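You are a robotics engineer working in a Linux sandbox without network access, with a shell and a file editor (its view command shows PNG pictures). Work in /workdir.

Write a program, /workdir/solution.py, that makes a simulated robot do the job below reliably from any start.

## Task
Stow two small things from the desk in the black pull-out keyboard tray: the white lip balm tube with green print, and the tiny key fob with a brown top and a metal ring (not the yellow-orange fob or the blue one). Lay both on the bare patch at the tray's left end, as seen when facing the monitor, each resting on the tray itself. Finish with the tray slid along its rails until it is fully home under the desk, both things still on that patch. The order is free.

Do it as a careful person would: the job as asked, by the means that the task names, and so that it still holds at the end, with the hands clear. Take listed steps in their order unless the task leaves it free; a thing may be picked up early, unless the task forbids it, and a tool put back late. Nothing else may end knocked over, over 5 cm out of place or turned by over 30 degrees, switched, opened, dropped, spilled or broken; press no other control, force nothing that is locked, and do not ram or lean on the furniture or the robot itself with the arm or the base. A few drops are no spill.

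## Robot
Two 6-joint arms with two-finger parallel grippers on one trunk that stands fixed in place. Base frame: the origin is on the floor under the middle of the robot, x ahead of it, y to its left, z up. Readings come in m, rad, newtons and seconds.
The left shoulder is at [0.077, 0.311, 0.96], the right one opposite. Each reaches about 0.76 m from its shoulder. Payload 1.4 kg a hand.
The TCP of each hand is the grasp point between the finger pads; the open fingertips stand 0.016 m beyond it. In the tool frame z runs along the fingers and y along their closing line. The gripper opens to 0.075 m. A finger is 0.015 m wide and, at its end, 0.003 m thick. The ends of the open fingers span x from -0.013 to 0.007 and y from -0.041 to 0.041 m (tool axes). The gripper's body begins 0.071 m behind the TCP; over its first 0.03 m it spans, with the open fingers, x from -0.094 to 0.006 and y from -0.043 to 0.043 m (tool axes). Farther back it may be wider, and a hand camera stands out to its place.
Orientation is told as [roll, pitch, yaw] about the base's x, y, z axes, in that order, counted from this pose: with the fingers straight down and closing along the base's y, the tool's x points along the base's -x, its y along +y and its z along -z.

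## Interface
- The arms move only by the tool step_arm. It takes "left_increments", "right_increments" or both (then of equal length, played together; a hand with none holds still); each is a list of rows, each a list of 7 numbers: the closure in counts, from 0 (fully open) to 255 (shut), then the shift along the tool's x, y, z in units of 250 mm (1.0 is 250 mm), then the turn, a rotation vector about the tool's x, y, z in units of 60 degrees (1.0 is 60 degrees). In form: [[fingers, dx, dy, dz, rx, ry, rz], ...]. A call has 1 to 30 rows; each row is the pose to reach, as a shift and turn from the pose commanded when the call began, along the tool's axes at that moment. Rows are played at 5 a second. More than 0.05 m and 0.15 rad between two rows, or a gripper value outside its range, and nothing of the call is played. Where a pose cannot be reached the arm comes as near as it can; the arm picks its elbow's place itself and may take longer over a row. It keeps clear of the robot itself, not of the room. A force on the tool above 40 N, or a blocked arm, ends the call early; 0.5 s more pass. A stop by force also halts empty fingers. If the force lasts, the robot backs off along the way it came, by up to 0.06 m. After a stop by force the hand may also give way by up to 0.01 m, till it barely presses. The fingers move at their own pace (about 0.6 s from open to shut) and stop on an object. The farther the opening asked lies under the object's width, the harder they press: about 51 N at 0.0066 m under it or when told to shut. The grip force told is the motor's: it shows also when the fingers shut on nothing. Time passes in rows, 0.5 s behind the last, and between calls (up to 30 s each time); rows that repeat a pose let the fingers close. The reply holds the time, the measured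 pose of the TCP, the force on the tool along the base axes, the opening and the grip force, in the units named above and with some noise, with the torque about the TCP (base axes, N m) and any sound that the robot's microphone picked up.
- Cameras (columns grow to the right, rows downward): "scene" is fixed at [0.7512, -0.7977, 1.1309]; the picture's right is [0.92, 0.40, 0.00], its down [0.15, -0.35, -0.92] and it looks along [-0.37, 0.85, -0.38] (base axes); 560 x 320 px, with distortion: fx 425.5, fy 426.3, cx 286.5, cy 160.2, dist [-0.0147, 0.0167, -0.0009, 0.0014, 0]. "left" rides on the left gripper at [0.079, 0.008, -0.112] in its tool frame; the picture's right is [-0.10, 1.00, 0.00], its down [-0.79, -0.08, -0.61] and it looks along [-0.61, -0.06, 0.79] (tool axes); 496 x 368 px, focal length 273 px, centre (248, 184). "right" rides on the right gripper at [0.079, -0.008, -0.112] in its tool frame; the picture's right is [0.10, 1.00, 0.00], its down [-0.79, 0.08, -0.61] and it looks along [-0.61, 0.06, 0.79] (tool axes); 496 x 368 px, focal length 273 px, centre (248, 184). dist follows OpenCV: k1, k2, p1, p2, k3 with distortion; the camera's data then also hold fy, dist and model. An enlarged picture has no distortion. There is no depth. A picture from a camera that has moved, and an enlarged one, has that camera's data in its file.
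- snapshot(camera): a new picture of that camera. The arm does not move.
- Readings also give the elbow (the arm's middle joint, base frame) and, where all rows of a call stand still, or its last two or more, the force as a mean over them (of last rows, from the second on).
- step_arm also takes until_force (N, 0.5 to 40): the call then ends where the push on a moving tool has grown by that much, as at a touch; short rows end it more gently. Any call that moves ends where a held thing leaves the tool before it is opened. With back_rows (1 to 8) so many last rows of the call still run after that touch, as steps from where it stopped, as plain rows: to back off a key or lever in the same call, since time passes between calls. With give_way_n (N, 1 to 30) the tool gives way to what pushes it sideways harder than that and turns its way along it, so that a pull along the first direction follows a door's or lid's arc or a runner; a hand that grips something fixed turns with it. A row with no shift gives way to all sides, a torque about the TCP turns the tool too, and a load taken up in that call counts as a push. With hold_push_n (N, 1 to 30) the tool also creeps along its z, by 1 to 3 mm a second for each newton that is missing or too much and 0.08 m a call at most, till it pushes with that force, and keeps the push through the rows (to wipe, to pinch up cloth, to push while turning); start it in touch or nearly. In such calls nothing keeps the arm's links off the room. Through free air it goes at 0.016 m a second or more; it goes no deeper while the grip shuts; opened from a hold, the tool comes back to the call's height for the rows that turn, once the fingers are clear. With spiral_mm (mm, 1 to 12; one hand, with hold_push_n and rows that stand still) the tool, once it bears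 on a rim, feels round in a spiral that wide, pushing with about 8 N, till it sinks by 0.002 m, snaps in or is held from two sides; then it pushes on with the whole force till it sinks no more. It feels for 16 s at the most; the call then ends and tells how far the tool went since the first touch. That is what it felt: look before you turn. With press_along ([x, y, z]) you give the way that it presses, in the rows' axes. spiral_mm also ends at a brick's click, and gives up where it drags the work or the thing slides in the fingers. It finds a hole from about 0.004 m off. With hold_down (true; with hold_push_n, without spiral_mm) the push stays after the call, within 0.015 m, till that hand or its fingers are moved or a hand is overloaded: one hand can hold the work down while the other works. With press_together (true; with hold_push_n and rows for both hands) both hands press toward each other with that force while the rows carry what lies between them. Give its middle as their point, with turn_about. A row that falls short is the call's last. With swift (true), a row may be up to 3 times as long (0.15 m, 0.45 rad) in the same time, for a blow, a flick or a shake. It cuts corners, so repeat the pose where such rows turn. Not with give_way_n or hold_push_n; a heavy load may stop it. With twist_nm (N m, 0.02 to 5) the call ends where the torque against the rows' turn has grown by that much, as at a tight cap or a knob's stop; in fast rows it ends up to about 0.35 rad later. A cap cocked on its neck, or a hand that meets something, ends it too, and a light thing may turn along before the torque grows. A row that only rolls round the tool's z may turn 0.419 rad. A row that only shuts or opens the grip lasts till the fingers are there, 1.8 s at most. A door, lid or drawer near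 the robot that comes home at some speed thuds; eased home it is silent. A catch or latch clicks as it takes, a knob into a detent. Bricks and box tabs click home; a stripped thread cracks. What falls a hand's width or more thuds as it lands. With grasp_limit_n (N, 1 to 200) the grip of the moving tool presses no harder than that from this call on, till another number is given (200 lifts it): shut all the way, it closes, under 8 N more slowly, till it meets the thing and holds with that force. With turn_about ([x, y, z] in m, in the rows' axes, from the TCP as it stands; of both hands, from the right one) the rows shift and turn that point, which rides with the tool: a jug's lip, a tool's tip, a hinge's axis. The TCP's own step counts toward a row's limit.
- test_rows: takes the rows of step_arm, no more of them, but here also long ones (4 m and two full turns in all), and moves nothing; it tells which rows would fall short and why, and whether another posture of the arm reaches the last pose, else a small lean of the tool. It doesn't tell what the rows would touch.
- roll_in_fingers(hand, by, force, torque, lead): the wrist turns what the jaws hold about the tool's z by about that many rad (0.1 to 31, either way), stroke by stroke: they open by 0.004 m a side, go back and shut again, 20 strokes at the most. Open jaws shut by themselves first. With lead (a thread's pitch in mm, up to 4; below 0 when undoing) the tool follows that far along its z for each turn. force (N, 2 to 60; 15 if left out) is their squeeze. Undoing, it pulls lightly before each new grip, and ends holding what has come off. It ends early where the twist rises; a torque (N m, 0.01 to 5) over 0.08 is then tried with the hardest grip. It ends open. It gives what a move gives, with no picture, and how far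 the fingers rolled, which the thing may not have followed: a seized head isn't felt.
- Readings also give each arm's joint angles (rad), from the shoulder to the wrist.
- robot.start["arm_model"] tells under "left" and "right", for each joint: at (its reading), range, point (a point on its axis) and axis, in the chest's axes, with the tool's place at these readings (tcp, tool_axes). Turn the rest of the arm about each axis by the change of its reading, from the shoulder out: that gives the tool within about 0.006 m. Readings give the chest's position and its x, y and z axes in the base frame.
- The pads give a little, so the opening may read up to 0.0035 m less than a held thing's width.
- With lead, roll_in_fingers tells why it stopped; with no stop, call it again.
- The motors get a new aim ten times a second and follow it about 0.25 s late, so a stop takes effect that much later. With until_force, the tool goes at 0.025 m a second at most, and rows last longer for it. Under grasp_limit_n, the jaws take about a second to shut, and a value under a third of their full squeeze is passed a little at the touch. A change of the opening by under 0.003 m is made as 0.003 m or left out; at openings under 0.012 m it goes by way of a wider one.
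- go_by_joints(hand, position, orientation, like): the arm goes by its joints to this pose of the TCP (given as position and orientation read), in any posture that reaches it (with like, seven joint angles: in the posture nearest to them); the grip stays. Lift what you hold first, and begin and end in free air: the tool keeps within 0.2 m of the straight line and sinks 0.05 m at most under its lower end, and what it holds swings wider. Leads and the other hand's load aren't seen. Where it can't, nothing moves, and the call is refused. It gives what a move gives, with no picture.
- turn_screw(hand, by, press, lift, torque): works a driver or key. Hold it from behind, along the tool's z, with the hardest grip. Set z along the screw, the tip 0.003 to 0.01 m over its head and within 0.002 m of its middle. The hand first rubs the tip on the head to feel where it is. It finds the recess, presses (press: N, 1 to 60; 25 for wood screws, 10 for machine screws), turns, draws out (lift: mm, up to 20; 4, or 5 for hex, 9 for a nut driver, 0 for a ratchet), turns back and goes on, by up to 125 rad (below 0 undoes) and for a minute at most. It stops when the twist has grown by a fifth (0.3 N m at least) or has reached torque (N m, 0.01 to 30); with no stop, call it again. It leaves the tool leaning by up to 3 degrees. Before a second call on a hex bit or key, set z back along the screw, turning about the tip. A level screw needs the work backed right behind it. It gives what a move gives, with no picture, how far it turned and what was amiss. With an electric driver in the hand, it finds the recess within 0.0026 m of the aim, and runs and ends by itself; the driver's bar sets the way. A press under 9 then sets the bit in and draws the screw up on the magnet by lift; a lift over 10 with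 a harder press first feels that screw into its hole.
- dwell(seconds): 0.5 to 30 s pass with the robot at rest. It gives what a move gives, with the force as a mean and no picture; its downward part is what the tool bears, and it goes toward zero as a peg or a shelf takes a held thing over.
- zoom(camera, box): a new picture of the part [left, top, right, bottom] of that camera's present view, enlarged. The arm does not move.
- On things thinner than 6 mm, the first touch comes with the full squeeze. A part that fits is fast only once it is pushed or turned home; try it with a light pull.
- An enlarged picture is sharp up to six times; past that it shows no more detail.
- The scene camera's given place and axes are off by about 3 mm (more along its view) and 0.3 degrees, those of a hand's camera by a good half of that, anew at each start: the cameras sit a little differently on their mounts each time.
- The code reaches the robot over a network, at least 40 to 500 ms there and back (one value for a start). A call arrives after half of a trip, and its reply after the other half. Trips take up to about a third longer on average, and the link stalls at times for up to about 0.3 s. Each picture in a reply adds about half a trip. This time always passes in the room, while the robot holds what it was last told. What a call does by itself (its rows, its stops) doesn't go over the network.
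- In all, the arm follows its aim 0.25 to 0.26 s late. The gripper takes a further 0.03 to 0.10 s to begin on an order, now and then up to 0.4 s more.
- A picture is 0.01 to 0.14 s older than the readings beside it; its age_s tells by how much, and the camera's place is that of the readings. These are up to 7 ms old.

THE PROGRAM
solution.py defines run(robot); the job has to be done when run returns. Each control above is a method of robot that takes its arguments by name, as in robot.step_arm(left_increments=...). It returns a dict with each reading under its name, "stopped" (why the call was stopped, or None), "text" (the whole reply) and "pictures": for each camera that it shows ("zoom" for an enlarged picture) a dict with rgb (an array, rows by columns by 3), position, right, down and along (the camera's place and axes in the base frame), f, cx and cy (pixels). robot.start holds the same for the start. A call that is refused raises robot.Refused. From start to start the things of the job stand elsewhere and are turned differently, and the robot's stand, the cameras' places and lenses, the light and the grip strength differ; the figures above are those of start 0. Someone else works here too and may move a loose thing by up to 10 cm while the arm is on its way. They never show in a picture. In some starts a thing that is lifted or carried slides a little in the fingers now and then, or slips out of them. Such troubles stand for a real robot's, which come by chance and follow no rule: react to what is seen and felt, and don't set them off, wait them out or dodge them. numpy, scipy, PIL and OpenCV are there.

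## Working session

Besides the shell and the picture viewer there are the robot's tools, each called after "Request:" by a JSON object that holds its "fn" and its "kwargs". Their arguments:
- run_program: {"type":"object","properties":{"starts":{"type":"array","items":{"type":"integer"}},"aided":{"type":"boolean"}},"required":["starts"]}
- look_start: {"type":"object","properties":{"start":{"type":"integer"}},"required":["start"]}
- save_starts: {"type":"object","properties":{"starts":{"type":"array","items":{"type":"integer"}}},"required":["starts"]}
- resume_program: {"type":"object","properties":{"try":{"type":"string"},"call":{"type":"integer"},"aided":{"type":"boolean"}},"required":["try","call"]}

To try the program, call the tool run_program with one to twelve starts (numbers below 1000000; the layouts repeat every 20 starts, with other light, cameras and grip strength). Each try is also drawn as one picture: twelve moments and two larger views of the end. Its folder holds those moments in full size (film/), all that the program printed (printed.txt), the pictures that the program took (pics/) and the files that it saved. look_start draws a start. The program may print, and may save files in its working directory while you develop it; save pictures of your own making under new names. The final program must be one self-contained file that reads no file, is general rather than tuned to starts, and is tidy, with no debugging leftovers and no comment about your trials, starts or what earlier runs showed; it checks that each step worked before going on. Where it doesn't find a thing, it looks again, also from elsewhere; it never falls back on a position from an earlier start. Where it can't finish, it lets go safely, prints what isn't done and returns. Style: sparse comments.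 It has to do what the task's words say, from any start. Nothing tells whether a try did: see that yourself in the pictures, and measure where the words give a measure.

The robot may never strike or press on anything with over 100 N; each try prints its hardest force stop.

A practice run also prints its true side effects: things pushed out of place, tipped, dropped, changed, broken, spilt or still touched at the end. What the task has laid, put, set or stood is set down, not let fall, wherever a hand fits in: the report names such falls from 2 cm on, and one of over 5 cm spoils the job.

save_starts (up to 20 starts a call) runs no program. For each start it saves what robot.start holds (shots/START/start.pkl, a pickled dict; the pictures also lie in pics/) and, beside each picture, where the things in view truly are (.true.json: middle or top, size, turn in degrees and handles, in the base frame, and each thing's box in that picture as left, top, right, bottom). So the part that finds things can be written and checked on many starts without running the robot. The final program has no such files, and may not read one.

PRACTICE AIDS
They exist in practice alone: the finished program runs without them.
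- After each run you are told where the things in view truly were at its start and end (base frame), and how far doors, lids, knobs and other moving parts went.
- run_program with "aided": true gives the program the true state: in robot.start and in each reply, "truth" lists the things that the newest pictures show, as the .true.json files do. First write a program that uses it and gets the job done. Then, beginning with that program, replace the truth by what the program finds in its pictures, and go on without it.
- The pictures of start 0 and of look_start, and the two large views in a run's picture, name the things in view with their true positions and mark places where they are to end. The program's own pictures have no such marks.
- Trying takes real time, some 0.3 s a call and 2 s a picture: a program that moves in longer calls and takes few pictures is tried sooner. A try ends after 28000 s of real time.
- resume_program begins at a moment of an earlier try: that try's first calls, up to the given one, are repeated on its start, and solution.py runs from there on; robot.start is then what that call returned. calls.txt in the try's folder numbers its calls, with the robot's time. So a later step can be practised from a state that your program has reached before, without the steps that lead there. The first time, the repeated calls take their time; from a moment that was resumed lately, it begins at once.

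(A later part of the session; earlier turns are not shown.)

Request:
{"fn": "run_program", "kwargs": {"starts": [40,41,42,43,44,45,46,47,56,76], "aided": true}}

```text
start 40: the program ran to its end; ended at 307 s after 185 calls; force stops 0; side effects: none; picture: runs/013_start40/film.png
truly, at the start (base frame, m): lip balm middle [0.467, 0.099, 0.715], turned -45.0 degrees; keyboard tray top [0.487, -0.119, 0.568], turned -45.0 degrees; brown key fob middle [0.345, 0.227, 0.712], turned 57.0 degrees; keyboard tray middle [0.714, -0.284, 0.558], slid to 0.24 (shut 0.0, open 0.24); lip balm cap middle [0.448, 0.079, 0.715], turned -45.0 degrees; brown key fob's button middle [0.342, 0.243, 0.72], slid to -0.0 (shut 0.0, open 0.004); white remote's on button middle [0.609, 0.177, 0.723], slid to -0.0 (shut 0.0, open 0.001); white remote's cooler button middle [0.623, 0.163, 0.723], slid to -0.0 (shut 0.0, open 0.001); white remote's warmer button middle [0.629, 0.18, 0.723], slid to -0.0 (shut 0.0, open 0.001); left clamp knob middle [0.513, 0.021, 0.637], turned to 0.0 degrees (shut 0.0, open 90.0); white remote control middle [0.659, 0.161, 0.715], turned 72.0 degrees; left ctrl key middle [0.497, -0.217, 0.593], slid to -0.0 (shut 0.0, open 0.004); microphone boom middle [0.542, 0.457, 1.003], turned to -0.0 degrees (shut 0.0, open 35.0); left shift key middle [0.517, -0.211, 0.594], slid to -0.0 (shut 0.0, open 0.004); system key middle [0.514, -0.234, 0.593], slid to -0.0 (shut 0.0, open 0.004); caps lock key middle [0.527, -0.194, 0.595], slid to -0.0 (shut 0.0, open 0.004)
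truly, at the end (base frame, m): lip balm middle [0.611, 0.045, 0.576], turned 125.0 degrees; keyboard tray top [0.656, 0.051, 0.568], turned -45.0 degrees; brown key fob middle [0.694, 0.059, 0.573], turned 84.0 degrees; keyboard tray middle [0.883, -0.114, 0.558], slid to 0.0 (shut 0.0, open 0.24); left clamp knob middle [0.513, 0.021, 0.637], turned to 0.0 degrees (shut 0.0, open 90.0); left ctrl key middle [0.666, -0.048, 0.593], slid to -0.0 (shut 0.0, open 0.004); system key middle [0.683, -0.064, 0.593], slid to -0.0 (shut 0.0, open 0.004); lip balm cap middle [0.589, 0.03, 0.576], turned 125.0 degrees; left Alt key middle [0.7, -0.081, 0.593], slid to -0.0 (shut 0.0, open 0.004); left shift key middle [0.687, -0.041, 0.594], slid to -0.0 (shut 0.0, open 0.004); Z key middle [0.708, -0.063, 0.594], slid to -0.0 (shut 0.0, open 0.004); X key middle [0.722, -0.076, 0.594], slid to -0.0 (shut 0.0, open 0.004); caps lock key middle [0.697, -0.024, 0.595], slid to -0.0 (shut 0.0, open 0.004); C key middle [0.735, -0.09, 0.594], slid to -0.0 (shut 0.0, open 0.004); space key middle [0.75, -0.132, 0.593], slid to -0.0 (shut 0.0, open 0.004); A key middle [0.715, -0.043, 0.595], slid to -0.0 (shut 0.0, open 0.004)
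truly, parts that move: keyboard tray slides from 0 (shut) to 240 (open) mm: 240 at the start, -0 to 240 on the way, 0 at the end; brown key fob's button slides from 0 (shut) to 4 (open) mm: -0 at the start, -0 to -0 on the way, -0 at the end; white remote's on button slides from 0 (shut) to 1 (open) mm: -0 at the start, -0 to -0 on the way, -0 at the end; white remote's cooler button slides from 0 (shut) to 1 (open) mm: -0 at the start, -0 to -0 on the way, -0 at the end; white remote's warmer button slides from 0 (shut) to 1 (open) mm: -0 at the start, -0 to -0 on the way, -0 at the end; left clamp knob turns from 0 (shut) to 90 (open) degrees: 0 at the start, 0 to 0 on the way, 0 at the end; left ctrl key slides from 0 (shut) to 4 (open) mm: -0 at the start, -0 to -0 on the way, -0 at the end; microphone boom turns from 0 (shut) to 35 (open) degrees: -0 at the start, -0 to -0 on the way, -0 at the end
[121 t179.2] undisturbed() -> False
   !! 181 ['heard: thud']
Done: the key fob and the lip balm lie on the patch, and the tray is home.
true origin in final frame [0.002  0.0122 0.568 ]

start 41: the program ran to its end; ended at 211 s after 156 calls; force stops 0; side effects: none; picture: runs/013_start41/film.png
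truly, at the start (base frame, m): lip balm middle [0.467, 0.17, 0.715], turned -45.0 degrees; keyboard tray top [0.487, -0.048, 0.568], turned -45.0 degrees; brown key fob middle [0.418, 0.339, 0.712], turned -71.0 degrees; keyboard tray middle [0.714, -0.213, 0.558], slid to 0.24 (shut 0.0, open 0.24); lip balm cap middle [0.448, 0.15, 0.715], turned -45.0 degrees; brown key fob's button middle [0.432, 0.331, 0.72], slid to -0.0 (shut 0.0, open 0.004); microphone boom swivel middle [0.514, 0.512, 0.977], turned to -0.0 degrees (shut 0.0, open 60.0); left clamp knob middle [0.513, 0.091, 0.637], turned to 0.0 degrees (shut 0.0, open 90.0); microphone boom wing knob middle [0.494, 0.532, 0.979], turned to 0.0 degrees (shut 0.0, open 90.0); white remote control middle [0.659, 0.232, 0.715], turned 72.0 degrees; microphone boom middle [0.541, 0.528, 1.003], turned to -0.0 degrees (shut 0.0, open 35.0); microphone stand middle [0.536, 0.527, 0.834], turned -45.0 degrees; left speaker grille middle [0.732, 0.394, 0.849], turned -44.0 degrees
truly, at the end (base frame, m): lip balm middle [0.62, 0.121, 0.576], turned -48.0 degrees; keyboard tray top [0.656, 0.122, 0.568], turned -45.0 degrees; brown key fob middle [0.646, 0.093, 0.573], turned -154.0 degrees; keyboard tray middle [0.883, -0.043, 0.558], slid to -0.0 (shut 0.0, open 0.24); left clamp knob middle [0.513, 0.091, 0.637], turned to 0.0 degrees (shut 0.0, open 90.0); lip balm cap middle [0.6, 0.102, 0.576], turned -48.0 degrees; left ctrl key middle [0.666, 0.023, 0.593], slid to -0.0 (shut 0.0, open 0.004); system key middle [0.683, 0.007, 0.593], slid to -0.0 (shut 0.0, open 0.004); brown key fob's button middle [0.64, 0.078, 0.581], slid to -0.0 (shut 0.0, open 0.004); left Alt key middle [0.7, -0.01, 0.593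], slid to -0.0 (shut 0.0, open 0.004); left shift key middle [0.687, 0.03, 0.594], slid to -0.0 (shut 0.0, open 0.004); Z key middle [0.708, 0.008, 0.594], slid to -0.0 (shut 0.0, open 0.004); caps lock key middle [0.697, 0.047, 0.595], slid to -0.0 (shut 0.0, open 0.004); X key middle [0.722, -0.005, 0.594], slid to -0.0 (shut 0.0, open 0.004); A key middle [0.715, 0.028, 0.595], slid to -0.0 (shut 0.0, open 0.004); C key middle [0.735, -0.019, 0.594], slid to -0.0 (shut 0.0, open 0.004)
truly, parts that move: keyboard tray slides from 0 (shut) to 240 (open) mm: 240 at the start, -0 to 240 on the way, -0 at the end; brown key fob's button slides from 0 (shut) to 4 (open) mm: -0 at the start, -0 to -0 on the way, -0 at the end; microphone boom swivel turns from 0 (shut) to 60 (open) degrees: -0 at the start, -0 to -0 on the way, -0 at the end; left clamp knob turns from 0 (shut) to 90 (open) degrees: 0 at the start, 0 to 0 on the way, 0 at the end; microphone boom wing knob turns from 0 (shut) to 90 (open) degrees: 0 at the start, 0 to 0 on the way, 0 at the end; microphone boom turns from 0 (shut) to 35 (open) degrees: -0 at the start, -0 to -0 on the way, -0 at the end; left ctrl key slides from 0 (shut) to 4 (open) mm: -0 at the start, -0 to -0 on the way, -0 at the end; left shift key slides from 0 (shut) to 4 (open) mm: -0 at the start, -0 to -0 on the way, -0 at the end
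   !! 152 ['heard: thud']
Done: the key fob and the lip balm lie on the patch, and the tray is home.
true origin in final frame [0.0042 0.0051 0.568 ]

start 42: the program ran to its end; ended at 326 s after 199 calls; force stops 0; side effects: none; picture: runs/013_start42/film.png
truly, at the start (base frame, m): lip balm middle [0.361, 0.134, 0.715], turned -45.0 degrees; keyboard tray top [0.381, -0.083, 0.568], turned -45.0 degrees; brown key fob middle [0.425, 0.23, 0.712], turned 76.0 degrees; keyboard tray middle [0.608, -0.249, 0.558], slid to 0.24 (shut 0.0, open 0.24); lip balm cap middle [0.342, 0.115, 0.715], turned -45.0 degrees; brown key fob's button middle [0.417, 0.244, 0.72], slid to -0.0 (shut 0.0, open 0.004); white remote's on button middle [0.503, 0.213, 0.723], slid to -0.0 (shut 0.0, open 0.001); white remote's cooler button middle [0.517, 0.199, 0.723], slid to -0.0 (shut 0.0, open 0.001); white remote's warmer button middle [0.523, 0.215, 0.723], slid to -0.0 (shut 0.0, open 0.001); microphone boom swivel middle [0.408, 0.477, 0.977], turned to -0.0 degrees (shut 0.0, open 60.0); white remote control middle [0.553, 0.196, 0.715], turned 72.0 degrees; left clamp knob middle [0.407, 0.056, 0.637], turned to 0.0 degrees (shut 0.0, open 90.0); microphone boom middle [0.436, 0.492, 1.003], turned to -0.0 degrees (shut 0.0, open 35.0); left speaker grille middle [0.626, 0.359, 0.849], turned -44.0 degrees; left ctrl key middle [0.391, -0.182, 0.593], slid to -0.0 (shut 0.0, open 0.004); caps lock key middle [0.421, -0.158, 0.595], slid to -0.0 (shut 0.0, open 0.004)
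truly, at the end (base frame, m): lip balm middle [0.504, 0.089, 0.576], turned -50.0 degrees; keyboard tray top [0.55, 0.086, 0.568], turned -45.0 degrees; brown key fob middle [0.595, 0.1, 0.573], turned 70.0 degrees; keyboard tray middle [0.777, -0.079, 0.558], slid to -0.0 (shut 0.0, open 0.24); space key middle [0.644, -0.097, 0.593], slid to -0.0 (shut 0.0, open 0.004); left Alt key middle [0.594, -0.046, 0.593], slid to -0.0 (shut 0.0, open 0.004); system key middle [0.577, -0.029, 0.593], slid to -0.0 (shut 0.0, open 0.004); right Alt key middle [0.694, -0.147, 0.593], slid to -0.0 (shut 0.0, open 0.004); V key middle [0.642, -0.068, 0.594], slid to -0.0 (shut 0.0, open 0.004); B key middle [0.656, -0.082, 0.594], slid to -0.0 (shut 0.0, open 0.004); C key middle [0.629, -0.055, 0.594], slid to -0.0 (shut 0.0, open 0.004); N key middle [0.669, -0.095, 0.594], slid to -0.0 (shut 0.0, open 0.004); X key middle [0.616, -0.041, 0.594], slid to -0.0 (shut 0.0, open 0.004); left ctrl key middle [0.56, -0.012, 0.593], slid to -0.0 (shut 0.0, open 0.004); M key middle [0.682, -0.109, 0.594], slid to -0.0 (shut 0.0, open 0.004); Fn key middle [0.711, -0.164, 0.593], slid to -0.0 (shut 0.0, open 0.004)
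truly, parts that move: keyboard tray slides from 0 (shut) to 240 (open) mm: 240 at the start, -0 to 240 on the way, -0 at the end; brown key fob's button slides from 0 (shut) to 4 (open) mm: -0 at the start, -0 to -0 on the way, -0 at the end; white remote's on button slides from 0 (shut) to 1 (open) mm: -0 at the start, -0 to -0 on the way, -0 at the end; white remote's cooler button slides from 0 (shut) to 1 (open) mm: -0 at the start, -0 to -0 on the way, -0 at the end; white remote's warmer button slides from 0 (shut) to 1 (open) mm: -0 at the start, -0 to -0 on the way, -0 at the end; microphone boom swivel turns from 0 (shut) to 60 (open) degrees: -0 at the start, -0 to -0 on the way, -0 at the end; left clamp knob turns from 0 (shut) to 90 (open) degrees: 0 at the start, 0 to 0 on the way, 0 at the end; microphone boom turns from 0 (shut) to 35 (open) degrees: -0 at the start, -0 to -0 on the way, -0 at the end
[131 t196.0] undisturbed() -> False
Done: the key fob and the lip balm lie on the patch, and the tray is home.
true origin in final frame [0.0008 0.0088 0.568 ]

start 43: the program ran to its end; ended at 282 s after 167 calls; force stops 1, the hardest at 40 N; side effects: none; picture: runs/013_start43/film.png
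truly, at the start (base frame, m): lip balm middle [0.467, 0.17, 0.715], turned -45.0 degrees; keyboard tray top [0.487, -0.048, 0.568], turned -45.0 degrees; brown key fob middle [0.42, 0.337, 0.712], turned -5.0 degrees; keyboard tray middle [0.714, -0.213, 0.558], slid to 0.24 (shut 0.0, open 0.24); lip balm cap middle [0.448, 0.15, 0.715], turned -45.0 degrees; brown key fob's button middle [0.433, 0.346, 0.72], slid to -0.0 (shut 0.0, open 0.004); left clamp knob middle [0.513, 0.091, 0.637], turned to 0.0 degrees (shut 0.0, open 90.0); white remote control middle [0.659, 0.232, 0.715], turned 72.0 degrees; left ctrl key middle [0.497, -0.146, 0.593], slid to -0.0 (shut 0.0, open 0.004); left shift key middle [0.517, -0.14, 0.594], slid to -0.0 (shut 0.0, open 0.004); microphone boom middle [0.541, 0.528, 1.003], turned to -0.0 degrees (shut 0.0, open 35.0); caps lock key middle [0.527, -0.123, 0.595], slid to -0.0 (shut 0.0, open 0.004); system key middle [0.514, -0.163, 0.593], slid to -0.0 (shut 0.0, open 0.004); Tab key middle [0.539, -0.108, 0.597], slid to -0.0 (shut 0.0, open 0.004); tick key middle [0.549, -0.091, 0.598], slid to -0.0 (shut 0.0, open 0.004); A key middle [0.546, -0.141, 0.595], slid to -0.0 (shut 0.0, open 0.004)
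truly, at the end (base frame, m): lip balm middle [0.621, 0.117, 0.576], turned -44.0 degrees; keyboard tray top [0.656, 0.122, 0.568], turned -45.0 degrees; brown key fob middle [0.671, 0.119, 0.573], turned -138.0 degrees; keyboard tray middle [0.883, -0.043, 0.558], slid to -0.0 (shut 0.0, open 0.24); left clamp knob middle [0.513, 0.091, 0.637], turned to 0.0 degrees (shut 0.0, open 90.0); left ctrl key middle [0.666, 0.023, 0.593], slid to -0.0 (shut 0.0, open 0.004); lip balm cap middle [0.603, 0.098, 0.576], turned -44.0 degrees; system key middle [0.683, 0.007, 0.593], slid to -0.0 (shut 0.0, open 0.004); left Alt key middle [0.7, -0.01, 0.593], slid to -0.0 (shut 0.0, open 0.004); left shift key middle [0.687, 0.03, 0.594], slid to -0.0 (shut 0.0, open 0.004); Z key middle [0.708, 0.008, 0.594], slid to -0.0 (shut 0.0, open 0.004); X key middle [0.722, -0.005, 0.594], slid to -0.0 (shut 0.0, open 0.004); caps lock key middle [0.697, 0.047, 0.595], slid to -0.0 (shut 0.0, open 0.004); A key middle [0.715, 0.028, 0.595], slid to -0.0 (shut 0.0, open 0.004); C key middle [0.735, -0.019, 0.594], slid to -0.0 (shut 0.0, open 0.004); space key middle [0.75, -0.061, 0.593], slid to -0.0 (shut 0.0, open 0.004)
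truly, parts that move: keyboard tray slides from 0 (shut) to 240 (open) mm: 240 at the start, -0 to 240 on the way, -0 at the end; brown key fob's button slides from 0 (shut) to 4 (open) mm: -0 at the start, -0 to -0 on the way, -0 at the end; left clamp knob turns from 0 (shut) to 90 (open) degrees: 0 at the start, 0 to 0 on the way, 0 at the end; left ctrl key slides from 0 (shut) to 4 (open) mm: -0 at the start, -0 to -0 on the way, -0 at the end; left shift key slides from 0 (shut) to 4 (open) mm: -0 at the start, -0 to -0 on the way, -0 at the end; microphone boom turns from 0 (shut) to 35 (open) degrees: -0 at the start, -0 to -0 on the way, -0 at the end; caps lock key slides from 0 (shut) to 4 (open) mm: -0 at the start, -0 to -0 on the way, -0 at the end; system key slides from 0 (shut) to 4 (open) mm: -0 at the start, -0 to -0 on the way, -0 at the end
   !! 165 ['stopped in row 7 (right hand): the force on the tool passed its limit at 40 N (the readings are fr
Done: the key fob and the lip balm lie on the patch, and the tray is home.
true origin in final frame [ 0.0068 -0.0026  0.568 ]

start 44: the program ran to its end; ended at 246 s after 161 calls; force stops 0; side effects: none; picture: runs/013_start44/film.png
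truly, at the start (base frame, m): lip balm middle [0.396, 0.099, 0.715], turned -45.0 degrees; keyboard tray top [0.416, -0.119, 0.568], turned -45.0 degrees; brown key fob middle [0.411, 0.245, 0.712], turned -58.0 degrees; keyboard tray middle [0.643, -0.284, 0.558], slid to 0.24 (shut 0.0, open 0.24); lip balm cap middle [0.378, 0.079, 0.715], turned -45.0 degrees; brown key fob's button middle [0.426, 0.24, 0.72], slid to -0.0 (shut 0.0, open 0.004); white remote's on button middle [0.538, 0.177, 0.723], slid to -0.0 (shut 0.0, open 0.001); white remote's cooler button middle [0.552, 0.163, 0.723], slid to -0.0 (shut 0.0, open 0.001); white remote's warmer button middle [0.558, 0.18, 0.723], slid to -0.0 (shut 0.0, open 0.001); white remote's mode button middle [0.572, 0.166, 0.723], slid to -0.0 (shut 0.0, open 0.001); white remote control middle [0.588, 0.161, 0.715], turned 72.0 degrees; left clamp knob middle [0.442, 0.021, 0.637], turned to 0.0 degrees (shut 0.0, open 90.0); microphone boom middle [0.471, 0.457, 1.003], turned to -0.0 degrees (shut 0.0, open 35.0); left speaker grille middle [0.662, 0.323, 0.849], turned -44.0 degrees; left ctrl key middle [0.426, -0.217, 0.593], slid to -0.0 (shut 0.0, open 0.004); left shift key middle [0.446, -0.211, 0.594], slid to -0.0 (shut 0.0, open 0.004)
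truly, at the end (base frame, m): lip balm middle [0.543, 0.052, 0.576], turned -49.0 degrees; keyboard tray top [0.586, 0.051, 0.568], turned -45.0 degrees; brown key fob middle [0.571, 0.031, 0.573], turned -152.0 degrees; keyboard tray middle [0.813, -0.114, 0.558], slid to 0.0 (shut 0.0, open 0.24); left Alt key middle [0.629, -0.081, 0.593], slid to -0.0 (shut 0.0, open 0.004); system key middle [0.612, -0.064, 0.593], slid to -0.0 (shut 0.0, open 0.004); space key middle [0.679, -0.132, 0.593], slid to -0.0 (shut 0.0, open 0.004); left ctrl key middle [0.596, -0.048, 0.593], slid to -0.0 (shut 0.0, open 0.004); X key middle [0.651, -0.076, 0.594], slid to -0.0 (shut 0.0, open 0.004); C key middle [0.664, -0.09, 0.594], slid to -0.0 (shut 0.0, open 0.004); Z key middle [0.638, -0.063, 0.594], slid to -0.0 (shut 0.0, open 0.004); V key middle [0.678, -0.103, 0.594], slid to -0.0 (shut 0.0, open 0.004); left shift key middle [0.616, -0.041, 0.594], slid to -0.0 (shut 0.0, open 0.004); B key middle [0.691, -0.117, 0.594], slid to -0.0 (shut 0.0, open 0.004); N key middle [0.704, -0.13, 0.594], slid to -0.0 (shut 0.0, open 0.004); right Alt key middle [0.729, -0.183, 0.593], slid to -0.0 (shut 0.0, open 0.004)
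truly, parts that move: keyboard tray slides from 0 (shut) to 240 (open) mm: 240 at the start, -0 to 240 on the way, 0 at the end; brown key fob's button slides from 0 (shut) to 4 (open) mm: -0 at the start, -0 to -0 on the way, -0 at the end; white remote's on button slides from 0 (shut) to 1 (open) mm: -0 at the start, -0 to -0 on the way, -0 at the end; white remote's cooler button slides from 0 (shut) to 1 (open) mm: -0 at the start, -0 to -0 on the way, -0 at the end; white remote's warmer button slides from 0 (shut) to 1 (open) mm: -0 at the start, -0 to -0 on the way, -0 at the end; white remote's mode button slides from 0 (shut) to 1 (open) mm: -0 at the start, -0 to -0 on the way, -0 at the end; left clamp knob turns from 0 (shut) to 90 (open) degrees: 0 at the start, 0 to 0 on the way, 0 at the end; microphone boom turns from 0 (shut) to 35 (open) degrees: -0 at the start, -0 to -0 on the way, -0 at the end
Done: the key fob and the lip balm lie on the patch, and the tray is home.
true origin in final frame [ 0.008  -0.0032  0.568 ]

start 45: the program ran to its end; ended at 311 s after 186 calls; force stops 0; side effects: none; picture: runs/013_start45/film.png
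truly, at the start (base frame, m): lip balm middle [0.467, 0.099, 0.715], turned -45.0 degrees; keyboard tray top [0.487, -0.119, 0.568], turned -45.0 degrees; brown key fob middle [0.429, 0.144, 0.712], turned -171.0 degrees; keyboard tray middle [0.714, -0.284, 0.558], slid to 0.24 (shut 0.0, open 0.24); brown key fob's button middle [0.419, 0.132, 0.72], slid to -0.0 (shut 0.0, open 0.004); lip balm cap middle [0.448, 0.079, 0.715], turned -45.0 degrees; microphone boom swivel middle [0.514, 0.441, 0.977], turned to -0.0 degrees (shut 0.0, open 60.0); microphone boom wing knob middle [0.494, 0.462, 0.979], turned to 0.0 degrees (shut 0.0, open 90.0); left clamp knob middle [0.513, 0.021, 0.637], turned to 0.0 degrees (shut 0.0, open 90.0); microphone boom middle [0.542, 0.457, 1.003], turned to -0.0 degrees (shut 0.0, open 35.0); white remote control middle [0.659, 0.161, 0.715], turned 72.0 degrees; microphone stand middle [0.536, 0.456, 0.834], turned -45.0 degrees
truly, at the end (base frame, m): lip balm middle [0.619, 0.048, 0.576], turned -48.0 degrees; keyboard tray top [0.656, 0.051, 0.568], turned -45.0 degrees; brown key fob middle [0.648, 0.021, 0.573], turned -161.0 degrees; keyboard tray middle [0.883, -0.114, 0.558], slid to -0.0 (shut 0.0, open 0.24); left clamp knob middle [0.513, 0.021, 0.637], turned to 0.0 degrees (shut 0.0, open 90.0); left ctrl key middle [0.666, -0.048, 0.593], slid to -0.0 (shut 0.0, open 0.004); system key middle [0.683, -0.065, 0.593], slid to -0.0 (shut 0.0, open 0.004); left Alt key middle [0.7, -0.081, 0.593], slid to -0.0 (shut 0.0, open 0.004); lip balm cap middle [0.599, 0.03, 0.576], turned -48.0 degrees; brown key fob's button middle [0.64, 0.007, 0.581], slid to -0.0 (shut 0.0, open 0.004); left shift key middle [0.687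, -0.041, 0.594], slid to -0.0 (shut 0.0, open 0.004); Z key middle [0.708, -0.063, 0.594], slid to -0.0 (shut 0.0, open 0.004); X key middle [0.722, -0.077, 0.594], slid to -0.0 (shut 0.0, open 0.004); caps lock key middle [0.697, -0.024, 0.595], slid to -0.0 (shut 0.0, open 0.004); C key middle [0.735, -0.09, 0.594], slid to -0.0 (shut 0.0, open 0.004); space key middle [0.75, -0.132, 0.593], slid to -0.0 (shut 0.0, open 0.004)
truly, parts that move: keyboard tray slides from 0 (shut) to 240 (open) mm: 240 at the start, -0 to 240 on the way, -0 at the end; brown key fob's button slides from 0 (shut) to 4 (open) mm: -0 at the start, -0 to -0 on the way, -0 at the end; microphone boom swivel turns from 0 (shut) to 60 (open) degrees: -0 at the start, -0 to -0 on the way, -0 at the end; microphone boom wing knob turns from 0 (shut) to 90 (open) degrees: 0 at the start, 0 to 0 on the way, 0 at the end; left clamp knob turns from 0 (shut) to 90 (open) degrees: 0 at the start, 0 to 0 on the way, 0 at the end; microphone boom turns from 0 (shut) to 35 (open) degrees: -0 at the start, -0 to -0 on the way, -0 at the end; left ctrl key slides from 0 (shut) to 4 (open) mm: -0 at the start, -0 to -0 on the way, -0 at the end; left shift key slides from 0 (shut) to 4 (open) mm: -0 at the start, -0 to -0 on the way, -0 at the end
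[162 t257.4] push(<function Job.plan_push.<locals>.<lambda> at 0x7f6f13e6bce0>, 0.5526050497497221) -> False
Done: the key fob and the lip balm lie on the patch, and the tray is home.
true origin in final frame [-0.0132  0.0202  0.568 ]

start 46: the program ran to its end; ended at 205 s after 151 calls; force stops 0; side effects: none; picture: runs/013_start46/film.png
truly, at the start (base frame, m): lip balm middle [0.432, 0.134, 0.715], turned -45.0 degrees; keyboard tray top [0.451, -0.083, 0.568], turned -45.0 degrees; brown key fob middle [0.392, 0.162, 0.712], turned 147.0 degrees; keyboard tray middle [0.678, -0.249, 0.558], slid to 0.24 (shut 0.0, open 0.24); brown key fob's button middle [0.376, 0.16, 0.72], slid to -0.0 (shut 0.0, open 0.004); lip balm cap middle [0.413, 0.115, 0.715], turned -45.0 degrees; white remote's on button middle [0.573, 0.213, 0.723], slid to -0.0 (shut 0.0, open 0.001); white remote's cooler button middle [0.588, 0.199, 0.723], slid to -0.0 (shut 0.0, open 0.001); white remote's warmer button middle [0.593, 0.216, 0.723], slid to -0.0 (shut 0.0, open 0.001); white remote's mode button middle [0.608, 0.202, 0.723], slid to -0.0 (shut 0.0, open 0.001); left clamp knob middle [0.477, 0.056, 0.637], turned to 0.0 degrees (shut 0.0, open 90.0); white remote control middle [0.624, 0.197, 0.715], turned 72.0 degrees; microphone boom swivel middle [0.479, 0.477, 0.977], turned to -0.0 degrees (shut 0.0, open 60.0); microphone boom middle [0.506, 0.492, 1.003], turned to -0.0 degrees (shut 0.0, open 35.0); left speaker grille middle [0.697, 0.359, 0.849], turned -44.0 degrees; microphone stand middle [0.501, 0.492, 0.834], turned -45.0 degrees
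truly, at the end (base frame, m): lip balm middle [0.576, 0.09, 0.576], turned -45.0 degrees; keyboard tray top [0.621, 0.087, 0.568], turned -45.0 degrees; brown key fob middle [0.591, 0.045, 0.573], turned 47.0 degrees; keyboard tray middle [0.848, -0.079, 0.558], slid to -0.0 (shut 0.0, open 0.24); left clamp knob middle [0.477, 0.056, 0.637], turned to 0.0 degrees (shut 0.0, open 90.0); left ctrl key middle [0.631, -0.012, 0.593], slid to -0.0 (shut 0.0, open 0.004); system key middle [0.648, -0.029, 0.593], slid to -0.0 (shut 0.0, open 0.004); left Alt key middle [0.664, -0.046, 0.593], slid to -0.0 (shut 0.0, open 0.004); lip balm cap middle [0.557, 0.071, 0.576], turned -45.0 degrees; left shift key middle [0.651, -0.005, 0.594], slid to -0.0 (shut 0.0, open 0.004); Z key middle [0.673, -0.027, 0.594], slid to -0.0 (shut 0.0, open 0.004); brown key fob's button middle [0.592, 0.061, 0.581], slid to -0.0 (shut 0.0, open 0.004); X key middle [0.686, -0.041, 0.594], slid to -0.0 (shut 0.0, open 0.004); C key middle [0.7, -0.054, 0.594], slid to -0.0 (shut 0.0, open 0.004); space key middle [0.715, -0.096, 0.593], slid to -0.0 (shut 0.0, open 0.004); caps lock key middle [0.661, 0.011, 0.595], slid to -0.0 (shut 0.0, open 0.004)
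truly, parts that move: keyboard tray slides from 0 (shut) to 240 (open) mm: 240 at the start, -0 to 240 on the way, -0 at the end; brown key fob's button slides from 0 (shut) to 4 (open) mm: -0 at the start, -0 to -0 on the way, -0 at the end; white remote's on button slides from 0 (shut) to 1 (open) mm: -0 at the start, -0 to -0 on the way, -0 at the end; white remote's cooler button slides from 0 (shut) to 1 (open) mm: -0 at the start, -0 to -0 on the way, -0 at the end; white remote's warmer button slides from 0 (shut) to 1 (open) mm: -0 at the start, -0 to -0 on the way, -0 at the end; white remote's mode button slides from 0 (shut) to 1 (open) mm: -0 at the start, -0 to -0 on the way, -0 at the end; left clamp knob turns from 0 (shut) to 90 (open) degrees: 0 at the start, 0 to 0 on the way, 0 at the end; microphone boom swivel turns from 0 (shut) to 60 (open) degrees: -0 at the start, -0 to -0 on the way, -0 at the end
Done: the key fob and the lip balm lie on the patch, and the tray is home.
true origin in final frame [0.0096 0.0025 0.568 ]

start 47: the program ran to its end; ended at 286 s after 171 calls; force stops 1, the hardest at 40 N; side effects: none; picture: runs/013_start47/film.png
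truly, at the start (base frame, m): lip balm middle [0.467, 0.169, 0.715], turned -45.0 degrees; keyboard tray top [0.487, -0.048, 0.568], turned -45.0 degrees; brown key fob middle [0.5, 0.315, 0.712], turned -57.0 degrees; keyboard tray middle [0.714, -0.213, 0.558], slid to 0.24 (shut 0.0, open 0.24); lip balm cap middle [0.448, 0.15, 0.715], turned -45.0 degrees; microphone boom middle [0.542, 0.527, 1.003], turned to -0.0 degrees (shut 0.0, open 35.0); left clamp knob middle [0.513, 0.091, 0.637], turned to 0.0 degrees (shut 0.0, open 90.0); white remote control middle [0.659, 0.232, 0.715], turned 72.0 degrees; microphone stand middle [0.536, 0.527, 0.834], turned -45.0 degrees
truly, at the end (base frame, m): lip balm middle [0.615, 0.118, 0.576], turned -51.0 degrees; keyboard tray top [0.656, 0.122, 0.568], turned -45.0 degrees; brown key fob middle [0.633, 0.096, 0.573], turned -163.0 degrees; keyboard tray middle [0.883, -0.044, 0.558], slid to 0.0 (shut 0.0, open 0.24); left clamp knob middle [0.513, 0.091, 0.637], turned to 0.0 degrees (shut 0.0, open 90.0); lip balm cap middle [0.594, 0.101, 0.576], turned -51.0 degrees; left ctrl key middle [0.666, 0.023, 0.593], slid to -0.0 (shut 0.0, open 0.004); brown key fob's button middle [0.625, 0.083, 0.581], slid to -0.0 (shut 0.0, open 0.004); system key middle [0.683, 0.006, 0.593], slid to -0.0 (shut 0.0, open 0.004); left Alt key middle [0.7, -0.011, 0.593], slid to -0.0 (shut 0.0, open 0.004); left shift key middle [0.687, 0.03, 0.594], slid to -0.0 (shut 0.0, open 0.004); Z key middle [0.708, 0.008, 0.594], slid to -0.0 (shut 0.0, open 0.004); X key middle [0.722, -0.006, 0.594], slid to -0.0 (shut 0.0, open 0.004); caps lock key middle [0.697, 0.046, 0.595], slid to -0.0 (shut 0.0, open 0.004); A key middle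 [0.715, 0.028, 0.595], slid to -0.0 (shut 0.0, open 0.004); C key middle [0.735, -0.019, 0.594], slid to -0.0 (shut 0.0, open 0.004)
truly, parts that move: keyboard tray slides from 0 (shut) to 240 (open) mm: 240 at the start, -0 to 240 on the way, 0 at the end; microphone boom turns from 0 (shut) to 35 (open) degrees: -0 at the start, -0 to -0 on the way, -0 at the end; left clamp knob turns from 0 (shut) to 90 (open) degrees: 0 at the start, 0 to 0 on the way, 0 at the end; left ctrl key slides from 0 (shut) to 4 (open) mm: -0 at the start, -0 to -0 on the way, -0 at the end; left shift key slides from 0 (shut) to 4 (open) mm: -0 at the start, -0 to -0 on the way, -0 at the end; system key slides from 0 (shut) to 4 (open) mm: -0 at the start, -0 to -0 on the way, -0 at the end; caps lock key slides from 0 (shut) to 4 (open) mm: -0 at the start, -0 to -0 on the way, -0 at the end; Tab key slides from 0 (shut) to 4 (open) mm: -0 at the start, -0 to -0 on the way, -0 at the end
   !! 169 ['stopped in row 2 (right hand): the force on the tool passed its limit at 40 N (the readings are fr
Done: the key fob and the lip balm lie on the patch, and the tray is home.
true origin in final frame [ 0.0066 -0.0011  0.568 ]

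start 56: the program ran to its end; ended at 318 s after 185 calls; force stops 0; side effects: none; picture: runs/013_start56/film.png
truly, at the start (base frame, m): lip balm middle [0.467, 0.17, 0.715], turned -45.0 degrees; keyboard tray top [0.487, -0.048, 0.568], turned -45.0 degrees; brown key fob middle [0.411, 0.405, 0.712], turned -153.0 degrees; keyboard tray middle [0.714, -0.213, 0.558], slid to 0.24 (shut 0.0, open 0.24); lip balm cap middle [0.448, 0.15, 0.715], turned -45.0 degrees; brown key fob's button middle [0.405, 0.391, 0.72], slid to -0.0 (shut 0.0, open 0.004); microphone boom middle [0.541, 0.528, 1.003], turned to -0.0 degrees (shut 0.0, open 35.0); left ctrl key middle [0.497, -0.146, 0.593], slid to -0.0 (shut 0.0, open 0.004); left clamp knob middle [0.513, 0.091, 0.637], turned to 0.0 degrees (shut 0.0, open 90.0); left shift key middle [0.517, -0.14, 0.594], slid to -0.0 (shut 0.0, open 0.004); caps lock key middle [0.527, -0.123, 0.595], slid to -0.0 (shut 0.0, open 0.004); system key middle [0.514, -0.163, 0.593], slid to -0.0 (shut 0.0, open 0.004); Tab key middle [0.539, -0.108, 0.597], slid to -0.0 (shut 0.0, open 0.004); tick key middle [0.549, -0.091, 0.598], slid to -0.0 (shut 0.0, open 0.004); white remote control middle [0.659, 0.232, 0.715], turned 72.0 degrees; A key middle [0.546, -0.141, 0.595], slid to -0.0 (shut 0.0, open 0.004)
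truly, at the end (base frame, m): lip balm middle [0.618, 0.11, 0.576], turned -52.0 degrees; brown key fob middle [0.689, 0.132, 0.573], turned 167.0 degrees; keyboard tray middle [0.883, -0.043, 0.558], slid to 0.0 (shut 0.0, open 0.24); left clamp knob middle [0.513, 0.091, 0.637], turned to 0.0 degrees (shut 0.0, open 90.0); left ctrl key middle [0.666, 0.023, 0.593], slid to -0.0 (shut 0.0, open 0.004); lip balm cap middle [0.597, 0.093, 0.576], turned -52.0 degrees; system key middle [0.683, 0.007, 0.593], slid to -0.0 (shut 0.0, open 0.004); left Alt key middle [0.7, -0.01, 0.593], slid to -0.0 (shut 0.0, open 0.004); left shift key middle [0.687, 0.03, 0.594], slid to -0.0 (shut 0.0, open 0.004); Z key middle [0.708, 0.008, 0.594], slid to -0.0 (shut 0.0, open 0.004); X key middle [0.722, -0.005, 0.594], slid to -0.0 (shut 0.0, open 0.004); caps lock key middle [0.697, 0.047, 0.595], slid to -0.0 (shut 0.0, open 0.004); C key middle [0.735, -0.019, 0.594], slid to -0.0 (shut 0.0, open 0.004); space key middle [0.75, -0.061, 0.593], slid to -0.0 (shut 0.0, open 0.004); A key middle [0.715, 0.028, 0.595], slid to -0.0 (shut 0.0, open 0.004); V key middle [0.748, -0.032, 0.594], slid to -0.0 (shut 0.0, open 0.004)
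truly, parts that move: keyboard tray slides from 0 (shut) to 240 (open) mm: 240 at the start, -0 to 240 on the way, 0 at the end; brown key fob's button slides from 0 (shut) to 4 (open) mm: -0 at the start, -0 to -0 on the way, -0 at the end; microphone boom turns from 0 (shut) to 35 (open) degrees: -0 at the start, -0 to -0 on the way, -0 at the end; left ctrl key slides from 0 (shut) to 4 (open) mm: -0 at the start, -0 to -0 on the way, -0 at the end; left clamp knob turns from 0 (shut) to 90 (open) degrees: 0 at the start, 0 to 0 on the way, 0 at the end; left shift key slides from 0 (shut) to 4 (open) mm: -0 at the start, -0 to -0 on the way, -0 at the end; caps lock key slides from 0 (shut) to 4 (open) mm: -0 at the start, -0 to -0 on the way, -0 at the end; system key slides from 0 (shut) to 4 (open) mm: -0 at the start, -0 to -0 on the way, -0 at the end
[121 t187.6] undisturbed() -> False
Done: the key fob and the lip balm lie on the patch, and the tray is home.
true origin in final frame [-0.0243  0.0334  0.568 ]

start 76: the program ran to its end; ended at 297 s after 169 calls; force stops 0; side effects: none; picture: runs/013_start76/film.png
truly, at the start (base frame, m): lip balm middle [0.467, 0.17, 0.715], turned -45.0 degrees; keyboard tray top [0.487, -0.048, 0.568], turned -45.0 degrees; brown key fob middle [0.411, 0.405, 0.712], turned -153.0 degrees; keyboard tray middle [0.714, -0.213, 0.558], slid to 0.24 (shut 0.0, open 0.24); lip balm cap middle [0.448, 0.15, 0.715], turned -45.0 degrees; brown key fob's button middle [0.405, 0.391, 0.72], slid to -0.0 (shut 0.0, open 0.004); microphone boom swivel middle [0.514, 0.512, 0.977], turned to -0.0 degrees (shut 0.0, open 60.0); microphone boom wing knob middle [0.494, 0.532, 0.979], turned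 to 0.0 degrees (shut 0.0, open 90.0); microphone boom middle [0.541, 0.528, 1.003], turned to -0.0 degrees (shut 0.0, open 35.0); left clamp knob middle [0.513, 0.091, 0.637], turned to 0.0 degrees (shut 0.0, open 90.0); white remote control middle [0.659, 0.232, 0.715], turned 72.0 degrees; microphone stand middle [0.536, 0.527, 0.834], turned -45.0 degrees; left ctrl key middle [0.497, -0.146, 0.593], slid to -0.0 (shut 0.0, open 0.004); left speaker grille middle [0.732, 0.394, 0.849], turned -44.0 degrees
truly, at the end (base frame, m): lip balm middle [0.616, 0.112, 0.576], turned -50.0 degrees; brown key fob middle [0.634, 0.066, 0.573], turned -35.0 degrees; keyboard tray middle [0.883, -0.043, 0.558], slid to 0.0 (shut 0.0, open 0.24); left clamp knob middle [0.513, 0.091, 0.637], turned to 0.0 degrees (shut 0.0, open 90.0); lip balm cap middle [0.596, 0.095, 0.576], turned -50.0 degrees; left ctrl key middle [0.666, 0.023, 0.593], slid to -0.0 (shut 0.0, open 0.004); system key middle [0.683, 0.007, 0.593], slid to -0.0 (shut 0.0, open 0.004); brown key fob's button middle [0.65, 0.068, 0.581], slid to -0.0 (shut 0.0, open 0.004); left Alt key middle [0.7, -0.01, 0.593], slid to -0.0 (shut 0.0, open 0.004); left shift key middle [0.687, 0.03, 0.594], slid to -0.0 (shut 0.0, open 0.004); Z key middle [0.708, 0.008, 0.594], slid to -0.0 (shut 0.0, open 0.004); X key middle [0.722, -0.005, 0.594], slid to -0.0 (shut 0.0, open 0.004); caps lock key middle [0.697, 0.047, 0.595], slid to -0.0 (shut 0.0, open 0.004); A key middle [0.715, 0.028, 0.595], slid to -0.0 (shut 0.0, open 0.004); C key middle [0.735, -0.019, 0.594], slid to -0.0 (shut 0.0, open 0.004); space key middle [0.75, -0.061, 0.593], slid to -0.0 (shut 0.0, open 0.004)
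truly, parts that move: keyboard tray slides from 0 (shut) to 240 (open) mm: 240 at the start, -0 to 240 on the way, 0 at the end; brown key fob's button slides from 0 (shut) to 4 (open) mm: -0 at the start, -0 to -0 on the way, -0 at the end; microphone boom swivel turns from 0 (shut) to 60 (open) degrees: -0 at the start, -0 to -0 on the way, -0 at the end; microphone boom wing knob turns from 0 (shut) to 90 (open) degrees: 0 at the start, 0 to 0 on the way, 0 at the end; microphone boom turns from 0 (shut) to 35 (open) degrees: -0 at the start, -0 to -0 on the way, -0 at the end; left clamp knob turns from 0 (shut) to 90 (open) degrees: 0 at the start, 0 to 0 on the way, 0 at the end; left ctrl key slides from 0 (shut) to 4 (open) mm: -0 at the start, -0 to -0 on the way, -0 at the end; left shift key slides from 0 (shut) to 4 (open) mm: -0 at the start, -0 to -0 on the way, -0 at the end
[106 t172.6] undisturbed() -> False
Done: the key fob and the lip balm lie on the patch, and the tray is home.
true origin in final frame [-0.0227  0.0299  0.568 ]
```

```bash
cd /workdir; for s in 43 76 40; do echo == $s; grep -E "plan_place\(key|check\(key|aside|undist|feel_tray|touch_down.*right|set_opening\(0.0\)|spot\(key" runs/013_start$s/trace.txt | tail -12 | cut -c1-210; done; for s in 43 47; do echo == $s; grep -E "^  push|!!" runs/013_start$s/trace.txt | tail -12 | cut -c1-120; done
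```

```text
== 43
[62 t95.1] spot(key fob, view) -> S(-0.3092 0.2498 -12 lv0.7070 sc0.74 su0.05) |fob [-0.3079  0.2405  0.72  ] yaw -50 tilt 3 |balm [-0.0154 -0.037   0.576 ] yaw 89 tilt 90
[64 t100.2] spot(key fob, view) -> S(-0.3116 0.2431 -51 lv0.7070 sc0.90 su0.13) |fob [-0.3079  0.2405  0.72  ] yaw -50 tilt 3
[68 t112.6] spot(key fob, view) -> S(-0.3098 0.2424 -50 lv0.7070 sc0.89 su0.19) |fob [-0.3079  0.2405  0.72  ] yaw -50 tilt 3
[83 t130.0] set_opening(0.0) -> True @[-0.3096  0.2421  0.7165](129,28,-0) d[ 0. -0.  0.] F[ 2.  1. -0.] w0.0141 |fob [-0.3072  0.2412  0.72  ] yaw -49 tilt 4 |balm [-0.0154 -0.037   0.576 ] yaw 89 tilt 90
[83 t130.0] plan_place(key fob) -> [ 0.0286 -0.011   0.576 ](0,36,-0) cpu1.5
[106 t170.8] spot(key fob, view) -> S(0.0356 -0.0109 175 lv0.5697 sc0.86 su0.21) |fob [ 0.0287 -0.0064  0.581 ] yaw 177 tilt 3 |balm [-0.0154 -0.037   0.576 ] yaw 89 tilt 90
[106 t170.8] check(key fob) -> None |fob [ 0.0287 -0.0064  0.581 ] yaw 177 tilt 3 |balm [-0.0154 -0.037   0.576 ] yaw 89 tilt 90
[108 t180.1] set_opening(0.0) -> True @[ 0.0699 -0.4154  0.9695](45,0,-0) d[1. 0. 0.] F[ 0. -0. -0.] w0.0003 |fob [ 0.0287 -0.0064  0.581 ] yaw 177 tilt 3 |balm [-0.0154 -0.037   0.576 ] yaw 89 tilt 90
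[128 t205.0] feel_tray() -> 0.5618194899654808
   aside lip balm S(-0.0110 -0.0311 88 lv0.5680 sc0.87 su1.00)
   aside key fob S(0.0318 -0.0038 176 lv0.5680 sc0.86 su0.19)
[132 t210.1] undisturbed() -> True |fob [ 0.0287 -0.0064  0.581 ] yaw 177 tilt 3 |balm [-0.0154 -0.037   0.576 ] yaw 89 tilt 90
== 76
[80 t128.1] check(key fob) -> None |fob [ 0.0107 -0.0131  0.581 ] yaw -80 tilt 3 |balm [-0.0445 -0.0125  0.576 ] yaw 84 tilt 90
[83 t143.3] set_opening(0.0) -> True @[ 0.102  -0.4213  0.9697](45,-0,0) d[-0.  1.  0.] F[-0. -1.  0.] w0.0 |fob [ 0.0107 -0.0131  0.581 ] yaw -80 tilt 3 |balm [-0.0445 -0.0125  0.576 ] yaw 84 tilt 90
[103 t168.4] feel_tray() -> 0.5625267332977372
   aside lip balm S(0.0262 -0.0424 88 lv0.5680 sc0.78 su1.00)
   aside key fob S(0.0965 -0.0455 -74 lv0.5680 sc0.97 su0.19)
[106 t172.6] undisturbed() -> False |fob [ 0.0107 -0.0131  0.581 ] yaw -80 tilt 3 |balm [-0.0445 -0.0125  0.576 ] yaw 84 tilt 90
[111 t190.7] spot(key fob, view) -> S(0.0393 -0.0518 -120 lv0.5871 sc0.66 su0.01) |fob [ 0.0107 -0.0131  0.581 ] yaw -80 tilt 3 |balm [-0.0445 -0.0125  0.576 ] yaw 84 tilt 90
[113 t198.6] set_opening(0.0) -> True @[ 0.1013 -0.4202  0.9672](45,-0,-0) d[ 1. -0.  3.] F[-0. -0. -1.] w0.0 |fob [ 0.0107 -0.0131  0.581 ] yaw -80 tilt 3 |balm [-0.0445 -0.0125  0.576 ] yaw 84 tilt 90
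[133 t224.2] feel_tray() -> 0.5625558612867515
   aside lip balm S(0.0255 -0.0456 87 lv0.5680 sc0.86 su1.00)
   aside key fob S(0.0954 -0.0450 -75 lv0.5680 sc0.98 su0.20)
[136 t228.5] undisturbed() -> True |fob [ 0.0107 -0.0131  0.581 ] yaw -80 tilt 3 |balm [-0.0445 -0.0125  0.576 ] yaw 84 tilt 90
== 40
[97 t141.1] check(key fob) -> None |fob [ 0.0146 -0.0289  0.581 ] yaw -12 tilt 3 |balm [-0.027  -0.0305  0.576 ] yaw 79 tilt 90
[99 t149.7] set_opening(0.0) -> True @[ 0.0278 -0.3586  0.9698](45,-0,0) d[1. 1. 0.] F[-2. -1. -1.] w0.0 |fob [ 0.0146 -0.0289  0.581 ] yaw -12 tilt 3 |balm [-0.027  -0.0305  0.576 ] yaw 79 tilt 90
[118 t174.8] feel_tray() -> 0.5640694966821623
   aside lip balm S(-0.0058 -0.0483 83 lv0.5680 sc0.83 su1.00)
   aside key fob S(0.0240 0.0315 43 lv0.5680 sc0.96 su0.20)
[121 t179.2] undisturbed() -> False |fob [0.022  0.0446 0.573 ] yaw 39 tilt 3 |balm [-0.027  -0.0305  0.576 ] yaw 79 tilt 90
[125 t193.4] spot(key fob, view) -> S(0.0079 0.0217 36 lv0.5787 sc0.87 su0.18) |fob [0.0071 0.0468 0.581 ] yaw 39 tilt 3 |balm [-0.027  -0.0305  0.576 ] yaw 79 tilt 90
[127 t201.6] set_opening(0.0) -> True @[ 0.0277 -0.3569  0.9696](45,0,-0) d[ 1. -1.  0.] F[-2. -1. -2.] w0.0 |fob [0.0071 0.0468 0.581 ] yaw 39 tilt 3 |balm [-0.027  -0.0305  0.576 ] yaw 79 tilt 90
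[146 t226.3] feel_tray() -> 0.5640840681591555
   aside lip balm S(-0.0063 -0.0468 83 lv0.5680 sc0.84 su1.00)
   aside key fob S(0.0239 0.0330 41 lv0.5680 sc0.96 su0.17)
[150 t231.7] undisturbed() -> True |fob [0.022  0.0446 0.573 ] yaw 39 tilt 3 |balm [-0.027  -0.0305  0.576 ] yaw 79 tilt 90
== 43
  push [157] @[0.0211 0.0969 0.5581](87,79,-4) d[-2. 19. 14.] F[ -2. -19.  12.] tray 0.0195
  push [158] @[0.0209 0.1005 0.5581](86,80,-4) d[-2. 18. 14.] F[ -2. -18.  11.] tray 0.0159
  push [159] @[0.0212 0.1047 0.5583](86,80,-4) d[-2. 17. 13.] F[ -2. -18.  12.] tray 0.012
  push [160] @[0.0213 0.1075 0.5581](87,80,-4) d[-2. 17. 12.] F[ -3. -18.  11.] tray 0.0088
  push [161] @[0.0213 0.1108 0.5583](87,80,-4) d[-2. 17. 12.] F[ -2. -19.  11.] tray 0.0058
  push [162] @[0.0214 0.1144 0.5584](87,80,-5) d[-2. 17. 12.] F[ -1. -15.   7.] tray 0.0024
  push [163] @[0.0214 0.1167 0.5581](86,80,-5) d[-2. 17. 12.] F[ -3. -22.  14.] tray -0.0
  push [164] @[0.0214 0.117  0.558 ](87,81,-4) d[-2. 20. 13.] F[ -4. -24.  14.] tray -0.0
   !! 165 ['stopped in row 7 (right hand): the force on the tool passed its limit at 40 N (the readings are from after t
  push [165] @[0.021  0.116  0.5605](89,82,-3) d[0. 0. 0.] F[ 0. -2.  2.] tray -0.0
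  push [166] @[0.014  0.0675 0.5504](86,76,-4) d[ 6.  3. 10.] F[ 1.  2. -5.] tray -0.0
  push [167] @[ 0.0148 -0.0504  0.5558](88,62,-2) d[5. 2. 6.] F[ 0.  1. -3.] tray -0.0
== 47
  push [161] @[0.0223 0.1118 0.547 ](84,83,-6) d[-2. 26. 22.] F[ -3. -24.  13.] tray 0.0184
  push [162] @[0.0226 0.1157 0.5474](84,83,-6) d[-3. 25. 22.] F[ -2. -23.  12.] tray 0.0149
  push [163] @[0.0224 0.1194 0.547 ](85,83,-6) d[-2. 25. 22.] F[ -2. -23.  12.] tray 0.0113
  push [164] @[0.0222 0.1226 0.5468](85,83,-6) d[-2. 24. 22.] F[ -4. -27.  18.] tray 0.008
  push [165] @[0.0224 0.125  0.5471](85,83,-6) d[-2. 25. 22.] F[ -2. -22.  11.] tray 0.006
  push [166] @[0.0226 0.1293 0.5478](85,83,-6) d[-3. 24. 21.] F[  1. -15.   2.] tray 0.0019
  push [167] @[0.0228 0.1315 0.5466](85,83,-6) d[-3. 25. 21.] F[ -3. -26.  14.] tray -0.0
  push [168] @[0.0228 0.1318 0.5464](86,83,-5) d[-3. 27. 23.] F[ -3. -27.  14.] tray -0.0
   !! 169 ['stopped in row 2 (right hand): the force on the tool passed its limit at 40 N (the readings are from after t
  push [169] @[0.0207 0.1277 0.546 ](86,83,-5) d[0. 0. 0.] F[-1. -5.  5.] tray 0.0
  push [170] @[0.0166 0.0821 0.536 ](86,80,-4) d[ 3.  1. 10.] F[-1. -1.  0.] tray 0.0
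  push [171] @[ 0.0189 -0.0459  0.5497](89,62,-1) d[ 1. -2.  3.] F[-1.  0. -3.] tray 0.0
```

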